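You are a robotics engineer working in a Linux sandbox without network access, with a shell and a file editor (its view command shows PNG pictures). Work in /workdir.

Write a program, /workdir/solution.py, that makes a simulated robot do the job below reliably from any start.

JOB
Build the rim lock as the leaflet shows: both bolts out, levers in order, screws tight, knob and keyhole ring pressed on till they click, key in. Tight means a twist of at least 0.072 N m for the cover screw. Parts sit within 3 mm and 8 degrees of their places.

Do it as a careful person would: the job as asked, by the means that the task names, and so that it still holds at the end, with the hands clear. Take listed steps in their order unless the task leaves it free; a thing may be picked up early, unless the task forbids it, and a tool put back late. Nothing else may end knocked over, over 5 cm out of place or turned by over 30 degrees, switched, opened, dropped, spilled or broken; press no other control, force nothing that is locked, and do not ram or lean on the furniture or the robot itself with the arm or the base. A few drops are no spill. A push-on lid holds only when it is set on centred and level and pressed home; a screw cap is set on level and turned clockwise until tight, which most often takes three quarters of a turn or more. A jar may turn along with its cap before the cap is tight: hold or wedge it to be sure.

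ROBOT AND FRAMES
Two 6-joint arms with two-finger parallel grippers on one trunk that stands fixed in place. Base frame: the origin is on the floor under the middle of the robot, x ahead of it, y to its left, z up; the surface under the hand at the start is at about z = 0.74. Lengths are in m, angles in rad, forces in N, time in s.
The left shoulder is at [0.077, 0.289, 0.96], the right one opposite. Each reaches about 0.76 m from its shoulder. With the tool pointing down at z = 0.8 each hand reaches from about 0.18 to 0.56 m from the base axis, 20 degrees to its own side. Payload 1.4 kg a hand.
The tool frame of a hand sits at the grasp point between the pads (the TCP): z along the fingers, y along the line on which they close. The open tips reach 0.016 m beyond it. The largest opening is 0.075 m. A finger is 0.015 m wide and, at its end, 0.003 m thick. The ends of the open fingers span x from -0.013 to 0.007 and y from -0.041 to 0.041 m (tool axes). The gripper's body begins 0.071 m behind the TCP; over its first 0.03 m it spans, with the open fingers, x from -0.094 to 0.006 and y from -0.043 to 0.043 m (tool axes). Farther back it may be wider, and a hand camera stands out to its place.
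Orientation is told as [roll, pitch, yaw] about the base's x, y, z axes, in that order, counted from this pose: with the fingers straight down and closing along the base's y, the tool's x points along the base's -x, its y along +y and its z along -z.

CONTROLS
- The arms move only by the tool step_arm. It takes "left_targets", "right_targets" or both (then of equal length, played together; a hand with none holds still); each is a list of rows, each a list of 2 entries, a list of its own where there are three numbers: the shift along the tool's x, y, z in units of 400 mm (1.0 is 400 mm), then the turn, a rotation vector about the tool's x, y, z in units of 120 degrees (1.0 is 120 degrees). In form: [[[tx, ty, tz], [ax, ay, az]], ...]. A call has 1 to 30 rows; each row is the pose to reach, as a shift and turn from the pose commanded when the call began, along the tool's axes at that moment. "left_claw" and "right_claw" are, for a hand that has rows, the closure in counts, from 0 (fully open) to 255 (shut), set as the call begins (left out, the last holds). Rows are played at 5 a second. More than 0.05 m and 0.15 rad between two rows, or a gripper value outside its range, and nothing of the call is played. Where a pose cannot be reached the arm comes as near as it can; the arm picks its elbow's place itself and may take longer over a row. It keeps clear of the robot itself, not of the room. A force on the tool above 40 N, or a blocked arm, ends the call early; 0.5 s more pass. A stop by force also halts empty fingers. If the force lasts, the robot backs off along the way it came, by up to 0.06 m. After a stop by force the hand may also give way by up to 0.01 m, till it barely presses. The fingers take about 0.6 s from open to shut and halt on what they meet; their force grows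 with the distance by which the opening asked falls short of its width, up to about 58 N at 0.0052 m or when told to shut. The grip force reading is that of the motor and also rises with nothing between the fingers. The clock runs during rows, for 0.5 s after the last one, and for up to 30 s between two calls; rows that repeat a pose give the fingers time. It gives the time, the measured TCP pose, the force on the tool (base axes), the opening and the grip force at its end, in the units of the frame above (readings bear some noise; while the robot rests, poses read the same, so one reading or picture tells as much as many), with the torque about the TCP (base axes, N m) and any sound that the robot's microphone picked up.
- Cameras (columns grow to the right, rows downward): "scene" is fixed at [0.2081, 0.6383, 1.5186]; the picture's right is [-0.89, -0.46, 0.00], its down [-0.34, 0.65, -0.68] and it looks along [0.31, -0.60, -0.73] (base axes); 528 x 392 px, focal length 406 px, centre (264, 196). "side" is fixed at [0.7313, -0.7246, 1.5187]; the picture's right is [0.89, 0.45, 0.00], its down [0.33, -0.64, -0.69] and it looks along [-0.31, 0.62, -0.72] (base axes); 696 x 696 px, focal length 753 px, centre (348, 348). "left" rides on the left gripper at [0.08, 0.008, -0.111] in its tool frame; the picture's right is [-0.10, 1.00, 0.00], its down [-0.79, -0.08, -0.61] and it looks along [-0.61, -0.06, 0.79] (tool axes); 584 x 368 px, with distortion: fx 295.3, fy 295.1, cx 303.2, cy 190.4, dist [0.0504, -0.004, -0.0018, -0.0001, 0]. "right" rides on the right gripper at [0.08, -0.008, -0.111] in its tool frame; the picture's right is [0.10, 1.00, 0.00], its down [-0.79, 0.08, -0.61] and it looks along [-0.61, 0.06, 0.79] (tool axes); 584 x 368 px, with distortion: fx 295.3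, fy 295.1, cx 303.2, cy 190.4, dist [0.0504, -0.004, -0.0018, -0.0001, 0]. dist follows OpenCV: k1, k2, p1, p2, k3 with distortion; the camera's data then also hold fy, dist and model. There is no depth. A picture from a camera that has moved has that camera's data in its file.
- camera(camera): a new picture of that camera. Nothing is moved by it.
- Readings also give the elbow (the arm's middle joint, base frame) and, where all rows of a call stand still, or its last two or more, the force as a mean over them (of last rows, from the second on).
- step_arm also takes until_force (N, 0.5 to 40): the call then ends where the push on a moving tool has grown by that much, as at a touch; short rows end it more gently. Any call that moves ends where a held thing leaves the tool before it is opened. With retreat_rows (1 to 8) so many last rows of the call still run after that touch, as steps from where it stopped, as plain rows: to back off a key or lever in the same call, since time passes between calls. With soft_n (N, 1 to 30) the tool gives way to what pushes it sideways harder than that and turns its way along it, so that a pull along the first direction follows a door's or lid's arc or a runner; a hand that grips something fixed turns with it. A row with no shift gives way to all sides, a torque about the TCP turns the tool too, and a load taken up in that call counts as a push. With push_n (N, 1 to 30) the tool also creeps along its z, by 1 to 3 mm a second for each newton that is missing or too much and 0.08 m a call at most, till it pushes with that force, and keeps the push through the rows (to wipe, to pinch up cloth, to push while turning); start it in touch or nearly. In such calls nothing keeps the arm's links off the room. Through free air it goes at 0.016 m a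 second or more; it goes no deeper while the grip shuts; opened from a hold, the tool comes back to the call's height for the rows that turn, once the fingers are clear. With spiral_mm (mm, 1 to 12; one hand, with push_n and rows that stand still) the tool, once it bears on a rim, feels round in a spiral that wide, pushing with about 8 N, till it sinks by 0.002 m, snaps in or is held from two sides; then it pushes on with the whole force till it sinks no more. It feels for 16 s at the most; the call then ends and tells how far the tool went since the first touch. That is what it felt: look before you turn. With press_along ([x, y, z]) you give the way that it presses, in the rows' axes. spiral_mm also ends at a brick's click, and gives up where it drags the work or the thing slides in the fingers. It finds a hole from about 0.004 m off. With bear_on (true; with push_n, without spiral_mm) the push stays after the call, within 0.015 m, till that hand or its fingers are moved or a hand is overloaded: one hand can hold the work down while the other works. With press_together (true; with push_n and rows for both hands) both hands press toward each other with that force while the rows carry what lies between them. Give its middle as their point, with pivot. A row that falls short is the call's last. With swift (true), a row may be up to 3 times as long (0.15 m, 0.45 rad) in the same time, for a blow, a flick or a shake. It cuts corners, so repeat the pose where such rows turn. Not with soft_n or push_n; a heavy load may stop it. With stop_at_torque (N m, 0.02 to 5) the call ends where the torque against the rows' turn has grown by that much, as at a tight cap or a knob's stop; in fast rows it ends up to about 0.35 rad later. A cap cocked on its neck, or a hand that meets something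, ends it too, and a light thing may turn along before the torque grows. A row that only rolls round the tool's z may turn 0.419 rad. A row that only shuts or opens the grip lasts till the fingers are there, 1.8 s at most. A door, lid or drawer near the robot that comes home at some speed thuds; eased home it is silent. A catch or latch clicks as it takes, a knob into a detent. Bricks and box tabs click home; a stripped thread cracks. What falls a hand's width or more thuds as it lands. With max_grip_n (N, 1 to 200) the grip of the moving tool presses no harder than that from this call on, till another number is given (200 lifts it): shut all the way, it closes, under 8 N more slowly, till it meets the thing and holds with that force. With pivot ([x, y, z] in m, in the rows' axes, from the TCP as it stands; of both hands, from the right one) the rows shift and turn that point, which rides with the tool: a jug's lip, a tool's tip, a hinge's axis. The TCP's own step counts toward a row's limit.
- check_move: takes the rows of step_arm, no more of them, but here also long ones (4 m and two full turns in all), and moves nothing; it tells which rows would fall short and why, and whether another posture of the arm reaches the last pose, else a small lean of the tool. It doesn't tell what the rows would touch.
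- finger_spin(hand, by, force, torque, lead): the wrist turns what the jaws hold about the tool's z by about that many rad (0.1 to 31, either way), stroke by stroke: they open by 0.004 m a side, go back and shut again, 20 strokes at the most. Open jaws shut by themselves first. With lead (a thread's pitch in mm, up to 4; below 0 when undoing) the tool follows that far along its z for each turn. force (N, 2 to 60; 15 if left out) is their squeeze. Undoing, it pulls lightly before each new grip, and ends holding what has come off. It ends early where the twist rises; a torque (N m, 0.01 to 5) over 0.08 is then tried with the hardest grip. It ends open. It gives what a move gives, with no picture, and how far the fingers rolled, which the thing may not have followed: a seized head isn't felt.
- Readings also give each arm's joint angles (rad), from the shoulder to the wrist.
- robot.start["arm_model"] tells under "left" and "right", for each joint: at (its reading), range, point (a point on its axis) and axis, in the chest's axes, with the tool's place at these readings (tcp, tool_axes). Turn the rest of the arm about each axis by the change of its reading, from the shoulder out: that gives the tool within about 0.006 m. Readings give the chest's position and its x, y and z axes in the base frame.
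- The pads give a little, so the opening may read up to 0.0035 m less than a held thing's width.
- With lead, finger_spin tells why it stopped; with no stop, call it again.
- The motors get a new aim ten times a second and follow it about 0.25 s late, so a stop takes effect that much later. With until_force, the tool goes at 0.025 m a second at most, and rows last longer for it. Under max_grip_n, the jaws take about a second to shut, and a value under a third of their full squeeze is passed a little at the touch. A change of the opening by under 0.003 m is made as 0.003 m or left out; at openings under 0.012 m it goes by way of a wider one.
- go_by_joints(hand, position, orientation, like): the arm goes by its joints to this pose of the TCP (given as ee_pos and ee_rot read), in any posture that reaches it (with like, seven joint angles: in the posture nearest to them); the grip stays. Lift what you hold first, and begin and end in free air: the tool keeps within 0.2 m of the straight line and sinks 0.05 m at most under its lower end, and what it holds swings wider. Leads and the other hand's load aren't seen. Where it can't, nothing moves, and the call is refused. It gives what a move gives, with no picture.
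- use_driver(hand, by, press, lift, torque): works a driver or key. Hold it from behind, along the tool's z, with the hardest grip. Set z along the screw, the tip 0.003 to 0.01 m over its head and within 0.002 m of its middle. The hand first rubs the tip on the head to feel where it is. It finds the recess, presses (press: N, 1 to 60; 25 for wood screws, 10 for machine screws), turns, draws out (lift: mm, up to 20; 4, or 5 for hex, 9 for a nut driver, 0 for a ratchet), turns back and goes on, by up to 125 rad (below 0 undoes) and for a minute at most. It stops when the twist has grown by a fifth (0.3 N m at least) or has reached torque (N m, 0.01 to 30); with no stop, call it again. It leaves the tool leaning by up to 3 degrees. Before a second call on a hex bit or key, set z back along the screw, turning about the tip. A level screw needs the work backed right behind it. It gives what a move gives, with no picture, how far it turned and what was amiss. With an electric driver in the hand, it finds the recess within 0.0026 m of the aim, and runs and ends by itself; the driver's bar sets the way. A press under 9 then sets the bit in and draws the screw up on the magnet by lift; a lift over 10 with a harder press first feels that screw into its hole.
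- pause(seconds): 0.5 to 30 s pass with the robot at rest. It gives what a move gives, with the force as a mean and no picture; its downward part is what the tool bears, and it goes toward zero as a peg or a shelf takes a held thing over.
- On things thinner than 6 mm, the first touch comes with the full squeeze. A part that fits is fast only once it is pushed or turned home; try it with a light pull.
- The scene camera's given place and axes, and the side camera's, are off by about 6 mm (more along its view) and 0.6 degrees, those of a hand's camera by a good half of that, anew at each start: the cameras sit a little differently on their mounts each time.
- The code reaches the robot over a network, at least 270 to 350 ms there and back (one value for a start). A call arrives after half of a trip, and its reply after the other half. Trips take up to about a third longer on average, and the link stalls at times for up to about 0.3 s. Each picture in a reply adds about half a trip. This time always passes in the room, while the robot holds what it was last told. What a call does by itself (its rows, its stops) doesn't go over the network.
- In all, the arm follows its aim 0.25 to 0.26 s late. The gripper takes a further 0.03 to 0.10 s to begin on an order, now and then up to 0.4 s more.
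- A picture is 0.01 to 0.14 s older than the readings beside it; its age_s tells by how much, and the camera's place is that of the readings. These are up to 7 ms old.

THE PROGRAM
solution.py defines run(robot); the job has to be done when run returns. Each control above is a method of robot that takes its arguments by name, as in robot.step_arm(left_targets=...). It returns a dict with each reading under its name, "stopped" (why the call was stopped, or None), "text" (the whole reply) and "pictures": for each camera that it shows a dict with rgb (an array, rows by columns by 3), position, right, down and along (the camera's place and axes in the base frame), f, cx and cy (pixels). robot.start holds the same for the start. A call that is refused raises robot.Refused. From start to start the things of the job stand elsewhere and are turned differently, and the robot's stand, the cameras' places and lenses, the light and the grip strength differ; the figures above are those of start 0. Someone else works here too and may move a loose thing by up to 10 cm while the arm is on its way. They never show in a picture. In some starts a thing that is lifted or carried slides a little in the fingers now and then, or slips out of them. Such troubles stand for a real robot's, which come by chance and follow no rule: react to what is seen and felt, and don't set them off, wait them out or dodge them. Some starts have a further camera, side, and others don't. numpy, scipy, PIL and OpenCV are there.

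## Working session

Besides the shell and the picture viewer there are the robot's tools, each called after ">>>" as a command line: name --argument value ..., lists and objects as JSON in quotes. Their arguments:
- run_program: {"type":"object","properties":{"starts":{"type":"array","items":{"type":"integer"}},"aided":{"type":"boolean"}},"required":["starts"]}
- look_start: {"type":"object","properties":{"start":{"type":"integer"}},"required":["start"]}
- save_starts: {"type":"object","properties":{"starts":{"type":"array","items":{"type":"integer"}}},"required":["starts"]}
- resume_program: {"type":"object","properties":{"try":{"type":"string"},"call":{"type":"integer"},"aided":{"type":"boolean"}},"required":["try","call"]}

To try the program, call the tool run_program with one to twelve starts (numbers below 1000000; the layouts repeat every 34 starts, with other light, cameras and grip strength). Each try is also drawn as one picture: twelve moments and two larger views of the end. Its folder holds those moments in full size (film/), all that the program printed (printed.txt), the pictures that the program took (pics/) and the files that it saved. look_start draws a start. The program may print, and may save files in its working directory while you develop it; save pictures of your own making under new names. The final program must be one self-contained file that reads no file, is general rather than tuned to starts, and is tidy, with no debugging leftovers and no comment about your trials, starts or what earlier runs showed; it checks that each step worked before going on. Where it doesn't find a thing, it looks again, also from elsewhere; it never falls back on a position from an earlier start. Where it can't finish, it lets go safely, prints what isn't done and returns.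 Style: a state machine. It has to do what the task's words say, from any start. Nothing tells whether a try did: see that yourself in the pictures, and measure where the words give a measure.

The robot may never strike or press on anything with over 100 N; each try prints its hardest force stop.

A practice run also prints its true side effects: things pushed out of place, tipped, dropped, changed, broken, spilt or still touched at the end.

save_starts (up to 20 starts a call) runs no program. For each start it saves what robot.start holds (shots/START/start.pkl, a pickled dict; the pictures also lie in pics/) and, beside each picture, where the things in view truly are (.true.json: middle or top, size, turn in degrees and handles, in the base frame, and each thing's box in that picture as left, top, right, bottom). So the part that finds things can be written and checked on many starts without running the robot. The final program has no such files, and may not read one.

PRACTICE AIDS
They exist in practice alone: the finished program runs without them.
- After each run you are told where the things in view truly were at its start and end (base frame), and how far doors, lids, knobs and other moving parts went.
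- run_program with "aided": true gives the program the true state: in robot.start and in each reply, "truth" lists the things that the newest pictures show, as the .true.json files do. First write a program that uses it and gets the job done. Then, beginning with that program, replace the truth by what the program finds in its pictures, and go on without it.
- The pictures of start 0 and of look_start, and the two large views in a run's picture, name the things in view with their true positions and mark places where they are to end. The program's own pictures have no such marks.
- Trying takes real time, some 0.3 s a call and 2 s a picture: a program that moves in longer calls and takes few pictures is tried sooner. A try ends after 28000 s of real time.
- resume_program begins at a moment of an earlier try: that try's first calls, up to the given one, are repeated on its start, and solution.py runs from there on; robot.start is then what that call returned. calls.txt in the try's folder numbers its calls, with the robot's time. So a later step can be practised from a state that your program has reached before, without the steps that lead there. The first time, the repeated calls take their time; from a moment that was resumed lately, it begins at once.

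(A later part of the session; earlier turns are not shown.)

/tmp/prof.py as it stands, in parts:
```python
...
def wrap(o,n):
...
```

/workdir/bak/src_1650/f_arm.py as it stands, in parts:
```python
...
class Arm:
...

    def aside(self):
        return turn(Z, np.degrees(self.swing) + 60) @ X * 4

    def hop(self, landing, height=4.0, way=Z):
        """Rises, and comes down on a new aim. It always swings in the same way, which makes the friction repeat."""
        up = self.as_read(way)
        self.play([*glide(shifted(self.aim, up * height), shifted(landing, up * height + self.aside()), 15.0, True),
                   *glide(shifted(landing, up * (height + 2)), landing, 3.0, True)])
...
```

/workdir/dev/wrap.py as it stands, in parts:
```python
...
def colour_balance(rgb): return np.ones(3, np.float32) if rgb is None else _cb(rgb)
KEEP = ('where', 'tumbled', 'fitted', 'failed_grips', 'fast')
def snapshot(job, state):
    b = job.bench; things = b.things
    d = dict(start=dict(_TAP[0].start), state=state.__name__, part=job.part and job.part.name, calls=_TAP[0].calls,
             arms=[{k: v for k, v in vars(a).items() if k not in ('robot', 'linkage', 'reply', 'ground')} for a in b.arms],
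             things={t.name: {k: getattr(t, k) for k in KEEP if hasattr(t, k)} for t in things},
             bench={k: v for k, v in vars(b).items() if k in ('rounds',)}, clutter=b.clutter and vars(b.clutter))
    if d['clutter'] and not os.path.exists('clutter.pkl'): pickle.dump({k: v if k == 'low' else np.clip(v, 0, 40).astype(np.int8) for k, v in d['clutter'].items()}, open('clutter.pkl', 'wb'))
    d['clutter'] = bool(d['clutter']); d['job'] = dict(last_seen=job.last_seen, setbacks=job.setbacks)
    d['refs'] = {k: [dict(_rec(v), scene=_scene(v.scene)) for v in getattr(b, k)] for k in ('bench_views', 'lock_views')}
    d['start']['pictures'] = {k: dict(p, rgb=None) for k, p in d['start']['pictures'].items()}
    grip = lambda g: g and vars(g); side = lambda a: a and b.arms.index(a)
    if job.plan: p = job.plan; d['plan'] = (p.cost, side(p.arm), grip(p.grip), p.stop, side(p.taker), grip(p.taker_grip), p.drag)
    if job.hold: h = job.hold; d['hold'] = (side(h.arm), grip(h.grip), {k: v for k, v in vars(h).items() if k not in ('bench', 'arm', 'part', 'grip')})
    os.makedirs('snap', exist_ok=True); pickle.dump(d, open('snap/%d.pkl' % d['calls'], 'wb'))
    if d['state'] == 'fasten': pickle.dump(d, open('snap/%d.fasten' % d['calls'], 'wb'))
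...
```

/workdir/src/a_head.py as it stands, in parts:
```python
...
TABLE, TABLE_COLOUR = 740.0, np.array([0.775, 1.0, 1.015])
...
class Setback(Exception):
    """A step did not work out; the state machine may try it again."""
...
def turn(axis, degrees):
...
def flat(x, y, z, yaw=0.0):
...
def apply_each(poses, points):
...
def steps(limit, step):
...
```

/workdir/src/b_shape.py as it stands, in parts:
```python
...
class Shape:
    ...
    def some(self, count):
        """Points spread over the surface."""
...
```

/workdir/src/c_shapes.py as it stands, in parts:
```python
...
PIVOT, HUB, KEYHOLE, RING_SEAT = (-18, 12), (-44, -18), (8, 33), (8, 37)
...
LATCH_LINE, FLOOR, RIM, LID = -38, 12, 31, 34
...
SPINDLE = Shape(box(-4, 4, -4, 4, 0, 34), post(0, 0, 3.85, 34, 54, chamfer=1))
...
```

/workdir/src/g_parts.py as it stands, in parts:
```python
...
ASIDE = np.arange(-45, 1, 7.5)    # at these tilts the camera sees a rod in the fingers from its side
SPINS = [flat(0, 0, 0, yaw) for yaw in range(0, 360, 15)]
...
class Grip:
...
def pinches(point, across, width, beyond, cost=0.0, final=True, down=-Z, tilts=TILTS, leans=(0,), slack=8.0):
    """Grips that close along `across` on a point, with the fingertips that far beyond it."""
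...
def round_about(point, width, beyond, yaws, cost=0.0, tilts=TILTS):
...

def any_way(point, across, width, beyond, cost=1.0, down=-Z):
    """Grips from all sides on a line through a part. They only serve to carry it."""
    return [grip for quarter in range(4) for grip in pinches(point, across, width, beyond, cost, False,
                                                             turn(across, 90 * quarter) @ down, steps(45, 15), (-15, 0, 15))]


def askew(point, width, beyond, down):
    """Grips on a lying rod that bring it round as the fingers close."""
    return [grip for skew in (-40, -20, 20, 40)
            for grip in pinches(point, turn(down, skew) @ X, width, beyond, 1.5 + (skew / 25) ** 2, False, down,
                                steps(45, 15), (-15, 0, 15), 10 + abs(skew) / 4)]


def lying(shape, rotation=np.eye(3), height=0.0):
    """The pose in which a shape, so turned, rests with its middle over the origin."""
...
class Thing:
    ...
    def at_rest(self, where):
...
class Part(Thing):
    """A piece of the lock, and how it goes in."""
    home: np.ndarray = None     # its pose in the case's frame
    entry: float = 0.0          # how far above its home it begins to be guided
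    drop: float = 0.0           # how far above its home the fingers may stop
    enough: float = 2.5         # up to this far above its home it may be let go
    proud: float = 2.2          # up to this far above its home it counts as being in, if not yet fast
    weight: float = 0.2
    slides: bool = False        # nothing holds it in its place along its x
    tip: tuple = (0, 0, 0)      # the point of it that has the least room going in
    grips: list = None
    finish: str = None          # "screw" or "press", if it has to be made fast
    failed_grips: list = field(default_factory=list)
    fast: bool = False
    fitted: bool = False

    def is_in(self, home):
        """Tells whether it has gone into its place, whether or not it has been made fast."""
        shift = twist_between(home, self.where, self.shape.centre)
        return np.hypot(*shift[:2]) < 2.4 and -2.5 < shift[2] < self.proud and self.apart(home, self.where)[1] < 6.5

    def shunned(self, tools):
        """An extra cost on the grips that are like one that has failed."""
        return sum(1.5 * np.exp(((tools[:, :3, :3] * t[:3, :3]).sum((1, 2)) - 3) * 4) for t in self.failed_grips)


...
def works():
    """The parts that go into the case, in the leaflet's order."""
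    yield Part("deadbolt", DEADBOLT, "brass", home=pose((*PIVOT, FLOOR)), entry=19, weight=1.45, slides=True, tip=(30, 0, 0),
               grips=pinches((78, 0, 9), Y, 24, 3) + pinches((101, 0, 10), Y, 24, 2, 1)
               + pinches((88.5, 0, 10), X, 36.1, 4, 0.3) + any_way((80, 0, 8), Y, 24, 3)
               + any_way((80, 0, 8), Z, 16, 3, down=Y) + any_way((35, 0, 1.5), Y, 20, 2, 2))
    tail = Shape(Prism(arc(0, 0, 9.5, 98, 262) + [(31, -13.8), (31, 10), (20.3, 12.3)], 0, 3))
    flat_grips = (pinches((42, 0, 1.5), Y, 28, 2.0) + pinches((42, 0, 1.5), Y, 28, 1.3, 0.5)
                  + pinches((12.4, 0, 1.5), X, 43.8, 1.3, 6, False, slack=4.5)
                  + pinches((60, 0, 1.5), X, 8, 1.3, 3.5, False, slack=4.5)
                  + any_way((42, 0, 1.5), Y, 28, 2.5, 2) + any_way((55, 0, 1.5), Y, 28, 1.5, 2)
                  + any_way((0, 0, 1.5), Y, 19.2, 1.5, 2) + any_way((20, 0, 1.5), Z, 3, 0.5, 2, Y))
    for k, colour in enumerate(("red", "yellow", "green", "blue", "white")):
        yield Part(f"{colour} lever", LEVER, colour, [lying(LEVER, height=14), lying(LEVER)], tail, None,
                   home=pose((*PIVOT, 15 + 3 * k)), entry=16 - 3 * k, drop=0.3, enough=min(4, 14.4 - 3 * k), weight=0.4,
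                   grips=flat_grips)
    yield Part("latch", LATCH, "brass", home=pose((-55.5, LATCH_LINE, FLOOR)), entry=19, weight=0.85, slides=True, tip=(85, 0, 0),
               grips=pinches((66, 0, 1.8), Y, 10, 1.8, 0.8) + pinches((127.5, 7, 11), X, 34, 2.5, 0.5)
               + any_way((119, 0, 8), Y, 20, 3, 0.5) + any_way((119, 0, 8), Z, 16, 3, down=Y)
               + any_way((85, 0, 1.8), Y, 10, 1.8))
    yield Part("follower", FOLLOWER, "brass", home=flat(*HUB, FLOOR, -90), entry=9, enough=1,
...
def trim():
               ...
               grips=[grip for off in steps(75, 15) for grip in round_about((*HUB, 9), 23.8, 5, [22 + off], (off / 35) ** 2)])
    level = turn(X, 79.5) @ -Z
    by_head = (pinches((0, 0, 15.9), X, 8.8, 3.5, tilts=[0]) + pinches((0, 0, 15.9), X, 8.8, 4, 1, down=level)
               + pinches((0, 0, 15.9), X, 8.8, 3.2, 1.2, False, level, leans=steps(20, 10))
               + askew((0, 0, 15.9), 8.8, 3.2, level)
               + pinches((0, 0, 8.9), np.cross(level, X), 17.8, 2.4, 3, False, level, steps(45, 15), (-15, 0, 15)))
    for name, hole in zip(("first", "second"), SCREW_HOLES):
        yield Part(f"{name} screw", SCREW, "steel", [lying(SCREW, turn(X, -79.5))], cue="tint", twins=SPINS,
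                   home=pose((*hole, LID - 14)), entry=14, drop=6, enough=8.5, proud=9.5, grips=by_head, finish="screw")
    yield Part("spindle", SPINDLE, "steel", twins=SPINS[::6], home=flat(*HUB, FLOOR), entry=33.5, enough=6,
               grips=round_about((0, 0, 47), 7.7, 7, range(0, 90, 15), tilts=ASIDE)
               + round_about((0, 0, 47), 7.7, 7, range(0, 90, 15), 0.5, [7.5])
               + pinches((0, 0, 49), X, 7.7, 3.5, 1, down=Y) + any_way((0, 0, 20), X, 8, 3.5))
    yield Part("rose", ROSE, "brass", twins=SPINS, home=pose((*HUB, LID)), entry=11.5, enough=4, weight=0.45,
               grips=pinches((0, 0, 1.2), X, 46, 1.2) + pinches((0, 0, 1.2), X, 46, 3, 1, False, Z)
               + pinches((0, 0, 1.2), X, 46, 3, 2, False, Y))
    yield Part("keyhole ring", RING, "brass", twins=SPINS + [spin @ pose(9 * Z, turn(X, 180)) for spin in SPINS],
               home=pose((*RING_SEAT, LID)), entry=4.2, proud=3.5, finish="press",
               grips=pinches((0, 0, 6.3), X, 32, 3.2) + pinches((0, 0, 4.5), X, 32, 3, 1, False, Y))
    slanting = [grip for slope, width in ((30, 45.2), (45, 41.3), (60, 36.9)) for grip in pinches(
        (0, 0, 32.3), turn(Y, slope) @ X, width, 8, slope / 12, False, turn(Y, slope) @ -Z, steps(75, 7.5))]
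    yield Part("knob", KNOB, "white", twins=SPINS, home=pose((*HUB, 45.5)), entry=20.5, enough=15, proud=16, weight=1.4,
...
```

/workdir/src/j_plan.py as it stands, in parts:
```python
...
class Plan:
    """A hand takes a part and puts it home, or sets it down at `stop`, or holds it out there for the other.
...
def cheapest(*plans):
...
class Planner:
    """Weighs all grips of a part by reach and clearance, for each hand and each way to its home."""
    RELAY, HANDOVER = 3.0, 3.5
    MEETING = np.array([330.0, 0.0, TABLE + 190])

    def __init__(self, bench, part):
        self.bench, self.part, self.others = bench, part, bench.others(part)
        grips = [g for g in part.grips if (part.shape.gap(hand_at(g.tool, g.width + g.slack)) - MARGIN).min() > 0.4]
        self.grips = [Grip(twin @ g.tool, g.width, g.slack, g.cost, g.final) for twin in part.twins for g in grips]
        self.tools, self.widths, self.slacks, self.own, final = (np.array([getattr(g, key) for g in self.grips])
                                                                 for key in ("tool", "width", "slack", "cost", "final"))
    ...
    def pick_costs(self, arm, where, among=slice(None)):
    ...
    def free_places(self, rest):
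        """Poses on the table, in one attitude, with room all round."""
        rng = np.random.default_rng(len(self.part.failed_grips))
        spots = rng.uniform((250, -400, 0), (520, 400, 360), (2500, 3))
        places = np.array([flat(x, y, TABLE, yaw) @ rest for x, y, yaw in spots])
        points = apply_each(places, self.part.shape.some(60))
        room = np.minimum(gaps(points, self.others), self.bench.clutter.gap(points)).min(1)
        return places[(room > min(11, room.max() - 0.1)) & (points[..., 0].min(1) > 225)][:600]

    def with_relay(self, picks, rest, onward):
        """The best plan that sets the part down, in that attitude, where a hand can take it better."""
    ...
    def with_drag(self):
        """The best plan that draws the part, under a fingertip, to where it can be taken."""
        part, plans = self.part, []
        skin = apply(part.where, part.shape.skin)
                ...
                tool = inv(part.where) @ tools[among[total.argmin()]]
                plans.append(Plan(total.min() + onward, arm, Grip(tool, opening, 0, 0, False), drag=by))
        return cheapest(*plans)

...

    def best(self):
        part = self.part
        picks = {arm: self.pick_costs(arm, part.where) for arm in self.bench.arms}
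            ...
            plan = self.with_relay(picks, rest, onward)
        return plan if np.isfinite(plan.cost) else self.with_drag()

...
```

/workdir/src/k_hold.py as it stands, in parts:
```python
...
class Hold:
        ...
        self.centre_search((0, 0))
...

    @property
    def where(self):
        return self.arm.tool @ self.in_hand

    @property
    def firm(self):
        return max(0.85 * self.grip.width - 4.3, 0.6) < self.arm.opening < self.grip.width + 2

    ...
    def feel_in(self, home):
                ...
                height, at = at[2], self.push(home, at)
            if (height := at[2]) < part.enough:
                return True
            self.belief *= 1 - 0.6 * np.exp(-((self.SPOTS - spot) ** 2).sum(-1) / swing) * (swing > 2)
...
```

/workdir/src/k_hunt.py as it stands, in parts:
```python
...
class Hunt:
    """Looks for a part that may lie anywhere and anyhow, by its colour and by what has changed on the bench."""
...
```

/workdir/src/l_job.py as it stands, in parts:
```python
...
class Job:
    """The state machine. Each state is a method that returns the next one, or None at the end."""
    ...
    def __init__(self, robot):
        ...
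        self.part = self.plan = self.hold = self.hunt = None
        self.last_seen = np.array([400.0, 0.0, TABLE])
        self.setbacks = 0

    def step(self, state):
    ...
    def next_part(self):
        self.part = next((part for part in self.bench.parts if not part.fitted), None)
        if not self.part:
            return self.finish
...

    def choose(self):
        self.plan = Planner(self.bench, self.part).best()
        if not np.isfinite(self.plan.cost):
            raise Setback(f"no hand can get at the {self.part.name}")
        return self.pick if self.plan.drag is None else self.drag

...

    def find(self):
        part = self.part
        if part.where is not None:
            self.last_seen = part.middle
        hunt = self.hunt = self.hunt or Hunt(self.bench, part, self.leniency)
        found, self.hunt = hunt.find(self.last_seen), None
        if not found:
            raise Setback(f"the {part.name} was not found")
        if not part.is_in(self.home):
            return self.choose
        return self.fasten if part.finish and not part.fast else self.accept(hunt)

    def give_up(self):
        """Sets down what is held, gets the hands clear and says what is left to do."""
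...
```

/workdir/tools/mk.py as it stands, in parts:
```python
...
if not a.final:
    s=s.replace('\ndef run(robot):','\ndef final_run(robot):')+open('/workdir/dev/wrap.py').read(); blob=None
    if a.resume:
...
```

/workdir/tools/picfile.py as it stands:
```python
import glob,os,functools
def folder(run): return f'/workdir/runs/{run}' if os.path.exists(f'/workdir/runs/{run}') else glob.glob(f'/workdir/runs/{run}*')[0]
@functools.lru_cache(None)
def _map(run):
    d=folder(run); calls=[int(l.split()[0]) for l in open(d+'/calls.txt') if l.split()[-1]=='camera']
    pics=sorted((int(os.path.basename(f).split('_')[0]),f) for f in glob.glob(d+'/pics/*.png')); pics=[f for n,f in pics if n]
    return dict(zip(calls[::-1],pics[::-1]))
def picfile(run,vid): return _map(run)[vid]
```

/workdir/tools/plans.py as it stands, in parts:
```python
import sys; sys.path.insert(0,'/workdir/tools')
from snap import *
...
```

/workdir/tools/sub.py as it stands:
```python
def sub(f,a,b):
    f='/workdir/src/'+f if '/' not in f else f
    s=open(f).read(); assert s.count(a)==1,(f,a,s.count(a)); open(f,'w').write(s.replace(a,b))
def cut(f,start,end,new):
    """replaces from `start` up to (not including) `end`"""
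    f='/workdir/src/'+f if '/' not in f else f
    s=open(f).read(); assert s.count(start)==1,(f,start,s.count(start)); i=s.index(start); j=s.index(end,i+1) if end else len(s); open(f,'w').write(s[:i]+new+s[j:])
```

```bash
cd /workdir && export OMP_NUM_THREADS=1 && for r in 044_start132 044_start130 044_start120 036_start113; do echo "#### $r"; awk '/== choose green/{p=1} /== choose blue/{p=0} p' runs/$r/log.txt | grep -v "ease\|travel" | cut -c1-170 | head -34; done
```

```text
#### 044_start132
 318  941.8 == choose green lever (real 2686 s, cpu 294 s)
 318  941.8    plan left cost 8.6 width 43.8 at [621.3 74.0 755.5] tilt 38° relay to [308.1 -110.8 740.0]
 318  941.8 == pick green lever (real 2687 s, cpu 295 s)
 320  953.4     opening left 54.3 -> 54.6 tool went [-0.9 -0.3 -0.1]
 323  961.3    track v[323] LEVER score 0.60 moved [0.5 -0.0 -0.5][0.1 0.1 0.5]
 324  964.2     opening left 48.3 -> 48.5 tool went [0.2 -0.4 0.2]
 327  968.9    track v[327] LEVER score 0.58 moved [-0.4 -1.2 -0.2][0.0 0.1 -0.1]
 333  989.9     landed in 6 [-0.7 1.1 -2.4][0.2 0.2 0.3] False
 334  991.9     opening left 0.0 -> 42.0 tool went [0.0 -0.1 0.6]
 336  993.3    track v[336] LEVER score 0.56 moved [0.1 -0.1 -1.0][-0.4 0.1 0.6]
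 339  997.8    track v[339] LEVER score 0.61 moved [0.1 -0.1 -1.1][-0.4 0.5 0.4]
 339  997.8 == set_down green lever (real 2740 s, cpu 296 s)
 342 1006.0    track v[342] LEVER score 0.56 moved [-0.1 -0.1 -1.0][0.4 0.3 0.5]
 345 1014.6     opening left 54.8 -> 55.0 tool went [0.1 -0.4 -0.0]
 348 1018.0    track v[348] LEVER score 0.67 moved [3.1 0.4 -1.0][0.0 0.0 -0.1]
 348 1018.0 == choose green lever (real 2767 s, cpu 296 s)
 348 1018.0    plan right cost 27.1 width 0.0 at [339.2 -111.1 740.5] tilt 3° drag [-21.7 -12.5 0.0]
 348 1018.0 == drag green lever (real 2769 s, cpu 298 s)
 351 1032.7     opening right 0.0 -> 0.0 tool went [-0.9 -0.3 -0.3]
 355 1042.6    track v[355] LEVER score 0.59 moved [0.7 1.7 0.5][0.1 -0.0 -0.2]
 359 1049.8 == find green lever (real 2793 s, cpu 299 s)
 362 1060.2     opening left 75.0 -> 75.0 tool went [-0.8 0.1 -0.2]
 367 1073.9     opening right 75.0 -> 75.0 tool went [0.3 -1.0 1.0]
 370 1082.3    suspects [338.0 -113.4] [504.0 -91.4] [368.0 92.6] [500.0 -15.4] last [318.2 -121.8 742.0]
 370 1082.3    EXAMINE [338.0 -113.4 752.0]
 376 1093.7    CONVINCING green lever score 0.66 agreement 0.79
 376 1093.7    fits 0.66 0.66 0.66 0.64 0.64 0.66 0.64 0.19 0.18 0.66 0.06 0.06 0.18 views [365, 370, 373, 376] -> True ('[325.9 -117.6 741.5]', '', 'up', array([0., 0., 
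 376 1093.7 == choose green lever (real 2827 s, cpu 304 s)
 376 1093.7    plan right cost 1.2 width 28 at [325.9 -117.6 741.5] tilt 8° direct
 376 1093.7 == pick green lever (real 2827 s, cpu 304 s)
 377 1100.2     opening right 42.0 -> 42.0 tool went [0.0 0.1 0.5]
 380 1105.5    track v[380] LEVER score 0.64 moved [0.4 0.5 0.0][0.0 -0.2 0.1]
 381 1108.1     opening right 36.0 -> 35.9 tool went [0.3 0.4 0.0]
 384 1112.5    track v[384] LEVER score 0.64 moved [0.5 0.4 0.2][0.1 -0.3 -0.0]
#### 044_start130
 331  936.9 == choose green lever (real 2730 s, cpu 288 s)
 331  936.9    plan left cost 9.3 width 43.8 at [664.9 78.3 755.4] tilt 45° relay to [316.3 -50.0 740.0]
 331  936.9 == pick green lever (real 2731 s, cpu 288 s)
 333  946.8     opening left 54.3 -> 54.2 tool went [-0.2 0.7 0.1]
 336  955.3    track v[336] LEVER score 0.45 moved [0.4 0.7 -0.5][-0.1 0.2 -0.2]
 337  957.9     opening left 48.3 -> 48.2 tool went [0.2 -0.1 0.1]
 340  962.5    track v[340] LEVER score 0.49 moved [0.5 -0.8 -0.2][-0.1 0.1 0.3]
 346  984.3     landed in 6 [-0.1 -0.9 -0.4][-0.0 -0.4 0.1] False
 347  986.3     opening left 0.0 -> 42.2 tool went [0.9 -0.4 -0.3]
 349  987.9    track v[349] LEVER score 0.47 moved [-0.1 0.2 -0.1][0.1 0.5 0.1]
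 352  992.6    track v[352] LEVER score 0.48 moved [0.0 0.1 -0.1][0.3 0.7 0.0]
 352  992.6 == set_down green lever (real 2784 s, cpu 289 s)
 356 1003.9    track v[356] LEVER score 0.41 moved [0.1 0.0 -0.0][0.3 -0.2 -0.1]
 359 1012.5     opening left 54.8 -> 54.2 tool went [0.0 0.0 -0.0]
 362 1016.2    track v[362] LEVER score 0.56 moved [3.0 0.1 -0.3][-0.0 0.1 0.8]
 362 1016.2 == choose green lever (real 2815 s, cpu 290 s)
 362 1016.2    plan right cost 1.6 width 28 at [346.5 -56.7 741.2] tilt 7° direct
 362 1016.2 == pick green lever (real 2815 s, cpu 290 s)
 365 1028.0     opening right 42.0 -> 41.6 tool went [-0.9 0.1 -0.5]
 368 1034.0    track v[368] LEVER score 0.66 moved [0.8 1.1 -0.0][0.0 -0.1 -0.4]
 369 1036.8     opening right 36.0 -> 35.6 tool went [0.2 0.6 -0.6]
 372 1041.5    track v[372] LEVER score 0.66 moved [-0.3 0.7 -0.2][0.0 -0.2 0.0]
 373 1045.8     landed in 1 [0.1 0.8 0.9][0.2 -0.3 -0.2] True
 374 1047.8     opening right 0.0 -> 26.7 tool went [-1.0 -1.1 -0.1]
 376 1049.4    track v[376] LEVER score 0.64 moved [1.0 -0.1 -0.6][0.1 -0.5 0.2]
 379 1054.2    track v[379] LEVER score 0.64 moved [0.8 -0.1 -0.3][0.3 -0.2 0.3]
 379 1054.2 == fit green lever (real 2849 s, cpu 290 s)
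 382 1063.1    track v[382] LEVER score 0.64 moved [0.0 0.8 -0.2][0.0 0.2 0.3]
 382 1063.1    track v[382] CASE score 0.60 moved [0.5 -0.5 0.1][-0.1 -0.4 0.0]
 385 1068.4    track v[385] LEVER score 0.65 moved [0.0 0.8 -0.3][0.2 0.3 0.4]
 385 1068.4    track v[385] CASE score 0.59 moved [0.6 0.4 0.4][0.0 -0.3 0.1]
 386 1076.1      tap [0.0 0.0] rim 10.0 swing 2.0 -> [0.3 0.5 6.3]
 387 1079.1      push -> [-0.5 0.6 -0.5]
 387 1079.1     FEEL green lever True calls 2 [-0.5 0.6 -0.5][-0.0 0.3 -0.0]
#### 044_start120
 340  949.6 == choose green lever (real 2786 s, cpu 312 s)
 340  949.6    plan right cost 8.1 width 43.8 at [591.6 -30.5 755.3] tilt 30° relay to [426.5 -424.8 740.0]
 340  949.6 == pick green lever (real 2787 s, cpu 313 s)
 341  953.7     opening right 54.3 -> 54.7 tool went [-0.0 -0.1 0.4]
 345  964.1    track v[345] LEVER score 0.48 moved [-3.6 -0.4 -0.3][1.1 1.1 1.7]
 346  966.6     opening right 48.3 -> 47.9 tool went [0.5 0.2 -1.0]
 349  971.0    track v[349] LEVER score 0.46 moved [2.3 -0.2 -1.3][-0.1 0.3 -1.1]
 351  978.5     landed in 2 [-0.9 0.4 0.7][0.1 -0.4 0.0] False
 352  980.5     opening right 0.0 -> 42.1 tool went [1.0 0.6 0.2]
 354  982.0    track v[354] LEVER score 0.44 moved [0.7 -0.1 -0.8][-0.2 0.1 -1.1]
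 357  986.5    track v[357] LEVER score 0.54 moved [0.8 -0.2 -0.8][-0.0 0.5 -1.0]
 357  986.5 == set_down green lever (real 2821 s, cpu 314 s)
 360  994.4    track v[360] LEVER score 0.53 moved [0.4 -0.2 -0.5][-0.1 -0.0 -0.9]
 363 1003.0     opening right 54.8 -> 54.4 tool went [0.0 -0.1 -0.0]
 366 1006.5    track v[366] LEVER score 0.57 moved [0.9 2.5 0.2][0.0 -0.1 -0.3]
 366 1006.5 == choose green lever (real 2848 s, cpu 314 s)
 366 1006.5    plan right cost 0.8 width 28 at [436.6 -396.8 741.7] tilt 0° direct
 366 1006.5 == pick green lever (real 2848 s, cpu 314 s)
 367 1009.3     opening right 42.0 -> 42.1 tool went [-1.1 0.6 -0.2]
 371 1020.1    track v[371] LEVER score 0.65 moved [0.1 0.3 0.1][0.1 0.0 -0.1]
 372 1022.8     opening right 36.0 -> 36.4 tool went [-0.5 0.2 -0.6]
 375 1027.3    track v[375] LEVER score 0.62 moved [0.2 0.5 0.1][0.1 0.0 0.1]
 376 1031.4     landed in 1 [0.0 -0.2 1.3][0.1 -0.4 -0.1] True
 377 1033.4     opening right 0.0 -> 26.6 tool went [-0.2 0.0 0.1]
 379 1034.9    track v[379] LEVER score 0.56 moved [-0.3 -0.8 -1.3][0.4 -0.0 0.5]
 382 1039.4    track v[382] LEVER score 0.56 moved [-0.0 -0.1 0.0][0.0 0.2 0.1]
 382 1039.4 == fit green lever (real 2877 s, cpu 315 s)
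 385 1044.7    track v[385] LEVER score 0.58 moved [0.1 -0.4 0.2][0.3 0.1 0.0]
 385 1044.7    track v[385] CASE score 0.52 moved [0.2 -0.5 -0.1][-0.3 -0.4 -0.2]
 388 1049.8    track v[388] LEVER score 0.52 moved [0.0 -0.4 -0.1][0.6 0.1 0.0]
 388 1049.8    track v[388] CASE score 0.52 moved [0.1 -0.7 -0.3][-0.2 -0.5 -0.0]
 389 1057.3      tap [0.0 0.0] rim 10.0 swing 2.0 -> [1.0 -0.5 7.2]
 390 1060.3      push -> [0.0 0.7 2.4]
 391 1063.3      push -> [-0.2 1.0 -0.3]
#### 036_start113
 670 1603.1 == choose green lever (real 3619 s, cpu 262 s)
 670 1603.1    plan left cost 9.2 width 43.8 at [626.4 40.8 755.4] tilt 45° relay to [248.3 -59.3 740.0]
 670 1603.1 == pick green lever (real 3620 s, cpu 262 s)
 673 1617.2     opening left 54.3 -> 54.8 tool went [-0.6 0.0 -0.6]
 676 1625.7    track v[676] LEVER score 0.54 moved [-0.2 0.1 0.0][-0.1 -0.2 -0.2]
 677 1628.5     opening left 48.3 -> 48.5 tool went [0.6 -0.1 0.3]
 678 1630.7     settled in 1 [-1.7 -1.5 1.1][0.2 0.2 -0.0]
 680 1632.2    track v[680] LEVER score 0.50 moved [0.6 0.4 -0.2][0.0 -0.2 0.2]
 684 1641.1     settled in 4 [0.0 0.7 -0.8][-0.1 -0.1 0.2]
 685 1642.9     landed in 5 [-1.2 -0.8 0.6][-0.1 -0.2 0.0]
 686 1644.9     opening left 0.0 -> 42.2 tool went [1.0 -0.7 0.5]
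 688 1646.4    track v[688] LEVER score 0.57 moved [0.1 0.3 0.0][-0.5 0.4 0.7]
 691 1651.2    track v[691] LEVER score 0.51 moved [0.3 0.1 0.1][-0.5 0.4 0.7]
 691 1651.2 == set_down green lever (real 3672 s, cpu 263 s)
 695 1664.0    track v[695] LEVER score 0.53 moved [0.0 -0.4 0.1][0.6 0.2 0.4]
 697 1669.7     settled in 2 [-0.7 -0.0 -0.1][0.2 0.2 -0.0]
 699 1672.4      sink from [-0.7 -0.0 5.9] to [0.2 -2.7 1.2] in 2 True
 701 1675.8     opening left 54.8 -> 55.1 tool went [2.0 -1.7 0.9]
 704 1679.5    track v[704] LEVER score 0.62 moved [4.3 -2.2 0.2][-0.3 -0.2 2.3]
 704 1679.5 == choose green lever (real 3715 s, cpu 263 s)
 704 1679.5    plan right cost 0.9 width 28 at [276.3 -77.9 741.7] tilt 0° direct
 704 1679.5 == pick green lever (real 3715 s, cpu 264 s)
 707 1691.6     opening right 42.0 -> 41.4 tool went [-1.6 1.2 -0.4]
 710 1698.0    track v[710] LEVER score 0.67 moved [0.4 0.6 -0.1][-0.0 -0.0 -0.0]
 711 1700.8     opening right 36.0 -> 35.5 tool went [-0.1 -0.2 -1.2]
 712 1703.2     settled in 1 [-0.4 -0.1 0.6][-0.1 0.3 0.2]
 714 1704.7    track v[714] LEVER score 0.65 moved [0.6 -0.2 0.1][-0.0 -0.1 0.0]
 715 1707.7     settled in 1 [0.6 0.1 0.4][-0.1 0.2 0.2]
 717 1710.9     landed in 3 [0.5 0.1 2.2][-0.0 0.2 0.1]
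 718 1713.0     opening right 0.0 -> 26.6 tool went [0.1 0.6 0.2]
 720 1714.5    track v[720] LEVER score 0.59 moved [-0.5 0.3 -0.6][-0.3 -0.6 -0.1]
 723 1719.3    track v[723] LEVER score 0.59 moved [-0.6 0.4 -0.3][-0.2 -0.4 -0.1]
 723 1719.3 == fit green lever (real 3758 s, cpu 264 s)
 726 1728.7    track v[726] LEVER score 0.59 moved [-0.0 -0.9 -0.2][0.5 0.1 0.1]
```

```bash
cd /workdir && export OMP_NUM_THREADS=1 && cat > /tmp/e4.py <<'EOF'
import sys; sys.path.insert(0,'/workdir/tools')
from sub import *
cut('g_parts.py','def any_way(','def askew(','''def any_way(point, across, width, beyond, cost=1.0, down=-Z, thin=False):
    """Grips from all sides on a line through a part. They only serve to carry it.

    A leaning hand has to go deeper for both fingers to meet the edges of a thin part.
    """
    return [grip for quarter in range(4) for lean in np.array([-1, 0, 1]) * (12 if thin else 15)
            for grip in pinches(point, across, width, beyond + thin * abs(lean) * width / 115, cost, False,
                                turn(across, 90 * quarter) @ down, steps(45, 15), [lean])]


''')
cut('g_parts.py','''                  + pinches((12.4, 0, 1.5), X, 43.8''','''    for k, colour in enumerate''','''                  + pinches((12.4, 0, 1.5), X, 43.8, 1.3, 4, False, slack=4.5)
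                  + pinches((60, 0, 1.5), X, 8, 1.3, 9, False, slack=4.5)
                  + any_way((42, 0, 1.5), Y, 28, 2, 2, thin=True) + any_way((55, 0, 1.5), Y, 28, 1.5, 2, thin=True)
                  + any_way((0, 0, 1.5), Y, 19.2, 1.5, 2, thin=True) + any_way((20, 0, 1.5), Z, 3, 0.5, 2, Y))
''')
sub('g_parts.py','drop=6, enough=8.5, proud=9.5','drop=6, enough=9.2, proud=9.5')
cut('g_parts.py','    yield Part("spindle"','    yield Part("rose"','''    upright = [grip for tilt in (*ASIDE, 7.5) for cost in [(tilt / 30) ** 2 + (tilt > 0) / 2]
               for grip in pinches((0, 0, 32), X, 8, 7, cost, tilts=[tilt])
               + round_about((0, 0, 43), 7.7, 8, range(15, 90, 15), cost + 2.5, [tilt])]
    yield Part("spindle", SPINDLE, "steel", twins=SPINS[::6], home=flat(*HUB, FLOOR), entry=33.5, drop=11, enough=13.5,
               grips=upright + pinches((0, 0, 49), X, 7.7, 3.5, 4, down=Y) + any_way((0, 0, 20), X, 8, 3.5)
               + any_way((0, 0, 47), X, 7.7, 3.5))
''')
sub('g_parts.py','''    failed_grips: list = field(default_factory=list)
''','''    failed_grips: list = field(default_factory=list)
    last_seen: tuple = (400, 0, TABLE)
''')
sub('k_hold.py','''            if (height := at[2]) < part.enough:
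''','''            if np.hypot(*at[:2]) > 6.5:    # the hand has skidded, and may have turned the part in the fingers
                return False
            if (height := at[2]) < part.enough:
''')
sub('j_plan.py','points = apply_each(places, self.part.shape.some(60))','points = apply_each(places, self.part.shape.some(60 + self.part.shape.area // 200))')
sub('j_plan.py','''    def best(self):
''','''    def aside(self):
        """The best plan that only sets the part down somewhere else."""
        picks = {arm: self.pick_costs(arm, self.part.where) for arm in self.bench.arms}
        return self.with_relay(picks, lying(self.part.shape), self.home)

    def best(self):
''')
sub('l_job.py','''        self.last_seen = np.array([400.0, 0.0, TABLE])
        self.setbacks = 0
''','''        self.setbacks, self.uncovered = 0, False
''')
sub('l_job.py','''    @property
    def home(self):''','''    @property
    def due(self):
        """The part whose turn it is."""
        return next((part for part in self.bench.parts if not part.fitted), None)

    @property
    def home(self):''')
sub('l_job.py','''        self.part = next((part for part in self.bench.parts if not part.fitted), None)
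''','''        self.part = self.due
''')
sub('l_job.py','''    def choose(self):
''','''    def choose(self):
        if self.part is not self.due:
            return self.next_part
        self.part.where = self.part.at_rest(self.part.where)
''')
cut('l_job.py','    def find(self):','        if not part.is_in(self.home):','''    def find(self):
        part, cover = self.part, self.bench.named["cover"]
        if part.where is not None:
            part.last_seen = part.middle
        hunt = self.hunt = self.hunt or Hunt(self.bench, part, self.leniency)
        found, self.hunt = hunt.find(np.array(part.last_seen)), None
        if not found and not (self.uncovered or cover.fitted or cover.where is None):
            return self.uncover
        if not found:
            raise Setback(f"the {part.name} was not found")
''')
sub('l_job.py','''    def give_up(self):''','''    def uncover(self):
        """Sets the cover aside, since what is missing may lie under it."""
        missing, self.part, self.uncovered = self.part, self.bench.named["cover"], True
        missing.last_seen = self.part.middle
        self.plan = Planner(self.bench, self.part).aside()
        return self.pick if np.isfinite(self.plan.cost) else self.next_part

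    def give_up(self):''')
sub('/workdir/dev/wrap.py',"d['job'] = dict(last_seen=job.last_seen, setbacks=job.setbacks)","d['job'] = dict(uncovered=job.uncovered, setbacks=job.setbacks)")
sub('/workdir/dev/wrap.py',"'failed_grips', 'fast')","'failed_grips', 'fast', 'last_seen')")
EOF
python3 /tmp/e4.py && python3 tools/mk.py && timeout 570 python3 tools/plans.py $(seq 0 16)
```

```text
156758
0 dea:r3 red:r2 yel:r1 gre:l4 blu:r2 whi:r1 lat:r3 fol:r1 spr:r2 cov:r1 fir:lR7 sec:rR7 spi:lR7 ros:l5 kno:l4 key:lH7 8s
1 dea:r2 red:l3 yel:r2 gre:lR9 blu:l3 whi:r3 lat:r5 fol:r1 spr:r3 cov:r1 fir:rR12 sec:lR8 spi:lR4 ros:r2 kno:l3 key:lH7 7s
2 dea:rR5 red:l2 yel:r1 gre:l4 blu:l2 whi:r2 lat:r2 fol:r1 spr:rR5 cov:r1 fir:l4 sec:lR8 spi:l4 ros:l4 kno:l2 key:lH9 7s
3 dea:r2 red:r2 yel:r1 gre:l4 blu:r2 whi:r1 lat:r3 fol:r1 spr:r1 cov:r1 fir:lR7 sec:l3 spi:r4 ros:r2 kno:l3 key:rH10 6s
4 dea:rR6 red:l1 yel:r1 gre:l2 blu:l1 whi:r1 lat:l4 fol:r2 spr:r4 cov:r2 fir:l6 sec:r4 spi:l2 ros:l3 kno:l1 key:lH9 6s
5 dea:r3 red:l3 yel:r2 gre:lR11 blu:l3 whi:r2 lat:r3 fol:r1 spr:r4 cov:r4 fir:lR7 sec:lR7 spi:lR4 ros:l5 kno:l3 key:rH11 8s
6 dea:r1 red:l5 yel:r1 gre:rR10 blu:r3 whi:r1 lat:r2 fol:r1 spr:r1 cov:r2 fir:lR8 sec:lR16 spi:lR4 ros:lR6 kno:r2 key:rH9 8s
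7 dea:l2 red:r2 yel:r1 gre:l4 blu:r2 whi:r1 lat:r4 fol:r1 spr:r1 cov:r2 fir:r3 sec:l6 spi:lR4 ros:l5 kno:l3 key:rH10 7s
8 dea:l1 red:l1 yel:l2 gre:lR9 blu:l2 whi:l2 lat:rR6 fol:r1 spr:r4 cov:r3 fir:l3 sec:l4 spi:l3 ros:l3 kno:l3 key:lH7 5s
9 dea:r5 red:l3 yel:r2 gre:lR10 blu:l3 whi:r2 lat:r3 fol:r1 cov:r1 fir:rR9 sec:r3 spi:lR4 ros:r2 key:r1 kno:l4 key:rH8 6s
10 dea:l2 red:l3 yel:r2 gre:lR10 blu:l3 whi:r2 lat:r3 fol:r4 spr:r3 cov:r2 fir:l4 sec:lR11 spi:lR4 ros:l4 kno:l3 key:lH10 5s
11 dea:r2 red:l4 yel:r1 gre:lR10 blu:r3 whi:r2 lat:r4 fol:r1 spr:r2 cov:r2 fir:lR8 sec:r3 spi:lR4 ros:l6 kno:r2 key:rH10 6s
12 dea:r1 red:r4 yel:r1 gre:rR10 blu:r2 whi:r2 lat:r3 fol:r1 spr:r4 cov:r1 fir:r3 sec:lR7 spi:lR7 ros:r4 kno:lR4 key:lH7 5s
13 dea:l1 red:l4 yel:l2 gre:lR10 blu:l2 whi:l2 lat:rR6 fol:r2 spr:l2 cov:r4 fir:lR9 sec:l5 spi:l3 ros:l3 kno:l2 key:lH10 6s
14 dea:lR4 red:l1 yel:l2 gre:l2 blu:l2 whi:l2 lat:r5 fol:r3 spr:r2 cov:r2 fir:lR9 sec:l3 spi:l3 ros:l4 kno:l2 key:lH11 6s
15 dea:r1 red:l2 yel:r1 gre:l3 blu:l2 whi:r2 lat:r4 fol:r1 spr:r1 cov:r1 fir:lR7 sec:rR8 spi:l4 ros:l4 kno:l2 key:lH7 5s
16 dea:l3 red:l1 yel:l1 gre:l4 blu:l1 whi:l1 lat:l4 fol:r1 spr:l2 cov:r1 fir:lR8 sec:l4 spi:l1 ros:l3 kno:l1 key:lH7 5s
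```

```bash
cd /workdir && export OMP_NUM_THREADS=1 && timeout 570 python3 tools/plans.py $(seq 17 33) | cut -c1-200; ls runs/047_start145/snap | sort -n | head -40 | tr '\n' ' '; grep "^ *[0-9]* *[0-9.]* == " runs/047_start145/log.txt | grep -n "spring" | head -3;  grep "^ *[0-9]* *[0-9.]* == " runs/047_start134/log.txt | grep -n "spring\|deadbolt" | head -12
```

```text
17 dea:lR5 red:r2 yel:r1 gre:l3 blu:r2 whi:r1 lat:r4 fol:r1 spr:r11 cov:r2 fir:lR7 sec:l5 spi:lR4 ros:l5 kno:r2 key:lH7 7s
18 dea:r2 red:r2 yel:r1 gre:rR9 blu:r2 whi:r1 lat:r3 fol:r1 spr:rD[25.  0.]4 cov:r2 fir:r3 sec:lR21 spi:lR6 ros:r5 kno:lR4 key:lH8 7s
19 dea:r1 red:r2 yel:r1 gre:r3 blu:r1 whi:r1 lat:r3 fol:r1 spr:r1 cov:r1 fir:r3 sec:l4 spi:lR4 ros:r2 kno:l4 key:lH7 4s
20 dea:r4 red:l1 yel:l1 gre:l2 blu:l1 whi:l1 lat:rR6 fol:r4 spr:r2 cov:r1 fir:lR7 sec:l3 spi:l2 ros:l4 kno:l1 key:lH11 6s
  knob [749.  62. 764.] right own 8952 reach 0 0 table 0 leaflet 0 free 0 home 816 best leeway -57.3
  knob [749.  62. 764.] left own 8952 reach 114 114 table 12 leaflet 0 free 0 home 144 best leeway 14.8
21 dea:r1 red:r1 yel:r1 gre:r2 blu:r1 whi:r1 lat:r3 fol:r1 spr:r1 cov:r2 fir:lR7 spi:r4 ros:r4 key:r1 kno:XXX key:lH9 6s
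22 dea:l1 red:l4 yel:r2 gre:lR10 blu:l2 whi:l2 lat:r4 fol:r1 spr:r3 cov:r1 fir:l3 sec:l3 spi:l4 ros:l4 kno:l3 key:lH7 4s
23 dea:r2 red:l5 yel:r2 gre:l5 blu:r4 whi:r2 lat:r4 fol:r1 spr:r2 cov:r1 fir:lR8 sec:lR9 spi:lR5 ros:lD[-78.  45.]5 kno:l4 key:lH7 7s
24 dea:r1 red:r1 yel:r1 gre:l2 blu:r1 whi:r1 lat:r2 fol:r2 spr:r2 cov:r2 fir:l5 sec:lR7 spi:l3 ros:r2 kno:l2 key:lH9 6s
25 dea:l1 red:l1 yel:l2 gre:l4 blu:l2 whi:l2 lat:l5 fol:r2 spr:r2 cov:r1 fir:l4 sec:lR10 spi:l2 ros:l3 kno:l2 key:lH7 6s
26 dea:rR6 red:r3 yel:r1 gre:lR10 blu:r2 whi:r1 lat:r3 fol:r1 spr:r2 cov:r1 fir:lR8 sec:lR7 spi:lR6 ros:r2 kno:r2 key:lH7 7s
27 dea:r2 red:l2 yel:r1 gre:l4 blu:l3 whi:r2 lat:r5 fol:r1 spr:r2 cov:r4 fir:lR9 sec:r4 spi:lR5 ros:r4 kno:l3 key:lH7 5s
28 dea:r3 red:lR10 yel:r2 gre:lR11 blu:l4 whi:r3 lat:r4 fol:r1 spr:r4 cov:r2 fir:rR25 sec:lR8 spi:lR5 ros:lD[-90.   0.]8 kno:l3 key:lH8 6s
29 dea:r2 red:l3 yel:l3 gre:lR9 blu:l3 whi:l3 lat:r5 fol:l4 spr:r2 cov:rR4 fir:lR11 sec:l3 spi:lR4 ros:l5 kno:r1 key:lH8 8s
30 dea:r2 red:l4 yel:r2 gre:lR10 blu:r3 whi:r2 lat:r5 fol:r1 spr:r5 cov:r2 fir:lR8 sec:l3 spi:lR6 ros:lD[-55.   0.]4 kno:l3 key:lH7 7s
31 dea:l2 red:l1 yel:l1 gre:l2 blu:l1 whi:l1 lat:r5 fol:r1 spr:l2 cov:r4 fir:lR7 sec:l3 spi:l2 ros:l2 kno:l1 key:lH11 6s
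32 dea:l1 red:l1 yel:l1 gre:l1 blu:l1 whi:l1 lat:rR6 fol:r1 cov:r1 fir:l3 sec:lR7 spi:l1 ros:l2 key:r1 kno:l1 key:rH7 7s
33 dea:rR5 red:l2 yel:r1 gre:l4 blu:l2 whi:r2 lat:r2 fol:r2 spr:r2 cov:r1 fir:r3 sec:r5 spi:l4 ros:l3 kno:l2 key:lH9 6s
0.pkl 188.pkl 205.pkl 214.pkl 231.pkl 248.fasten 248.pkl 255.pkl 271.pkl 282.fasten 282.pkl 290.pkl 305.pkl 317.fasten 317.pkl 325.pkl 340.pkl 343.pkl 358.pkl 363.pkl 366.pkl 381.pkl 386.pkl 389.pkl 404.pkl 417.pkl 420.pkl 434.pkl 452.pkl 463.fasten 463.pkl 471.pkl 486.pkl 497.fasten 497.pkl 505.pkl 522.pkl 532.fasten 532.pkl 540.pkl 70: 616 1563.0 == find spring (real 1990 s, cpu 194 s, 324 MB)
71: 630 1599.1 == choose spring (real 2017 s, cpu 198 s, 324 MB)
72: 630 1599.1 == recover spring (real 2019 s, cpu 200 s, 324 MB)
3: 197  567.9 == choose deadbolt (real 1040 s, cpu 152 s, 294 MB)
4: 197  567.9 == pick deadbolt (real 1041 s, cpu 152 s, 294 MB)
5: 216  611.9 == fit deadbolt (real 1074 s, cpu 153 s, 294 MB)
6: 228  642.3 == fasten deadbolt (real 1106 s, cpu 154 s, 294 MB)
7: 228  642.3 == check deadbolt (real 1106 s, cpu 154 s, 294 MB)
8: 237  667.5 == next_part deadbolt (real 1124 s, cpu 155 s, 295 MB)
54: 533 1397.4 == find spring (real 1925 s, cpu 176 s, 318 MB)
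55: 711 1841.4 == choose spring (real 2258 s, cpu 217 s, 349 MB)
56: 711 1841.4 == recover spring (real 2261 s, cpu 220 s, 350 MB)
57: 714 1852.4 == find spring (real 2268 s, cpu 220 s, 350 MB)
58: 741 1922.1 == choose spring (real 2330 s, cpu 231 s, 350 MB)
59: 741 1922.1 == recover spring (real 2332 s, cpu 233 s, 350 MB)
```

```bash
cd /workdir && export OMP_NUM_THREADS=1 && cat > /tmp/e5.py <<'EOF'
import sys; sys.path.insert(0,'/workdir/tools')
from sub import *
sub('j_plan.py','''        return plan if np.isfinite(plan.cost) else self.with_drag()''','''        return plan if plan.cost < self.DRAG + 4 else cheapest(plan, self.with_drag())''')
sub('j_plan.py','''    RELAY, HANDOVER = 3.0, 3.5''','''    RELAY, HANDOVER, DRAG = 3.0, 3.5, 11.0''')
sub('j_plan.py','''Plan(total.min() + onward, arm, Grip(tool, opening''','''Plan(total.min() + onward + self.DRAG, arm, Grip(tool, opening''')
EOF
python3 /tmp/e5.py; cat > dev/x11.py <<'EOF'

_sv = Job.survey
def survey(self):
    r = _sv(self)
    for p in self.bench.parts:
        if 'lever' in p.name or 'screw' in p.name or p.name in ('deadbolt', 'latch'): p.fitted = True
    return r
Job.survey = survey
EOF
python3 tools/mk.py --resume 040_start123 204 && timeout 500 python3 tools/dryall.py 040_start123 | tail -8; timeout 100 python3 tools/plans.py 6 18 28
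```

```text
1706210
fit: the latch sits badly in the fingers
fit: the key would not go in
fit: the key would not go in
fit: the key would not go in
fit: the key would not go in
calls 1587 sim 2604 real 89 fitted 17
max RSS MB 283
6 dea:r1 red:l5 yel:r1 gre:rR10 blu:r3 whi:r1 lat:r2 fol:r1 spr:r1 cov:r2 fir:lR8 sec:lR16 spi:lR4 ros:lR6 kno:r2 key:rH9 8s
18 dea:r2 red:r2 yel:r1 gre:rR9 blu:r2 whi:r1 lat:r3 fol:r1 spr:rD[25.  0.]15 cov:r2 fir:r3 sec:lR21 spi:lR6 ros:r5 kno:lR4 key:lH8 8s
28 dea:r3 red:lR10 yel:r2 gre:lR11 blu:l4 whi:r3 lat:r4 fol:r1 spr:r4 cov:r2 fir:rD[ -0. -90.]17 sec:lR8 spi:lR5 ros:lD[-90.   0.]19 kno:l3 key:lH8 8s
```

```bash
cd /workdir && python3 tools/mk.py --extra dev/x11.py --stop "(job.part and job.part.name=='rose') or time.time()-_T0>3600"
```

```text
157076
```

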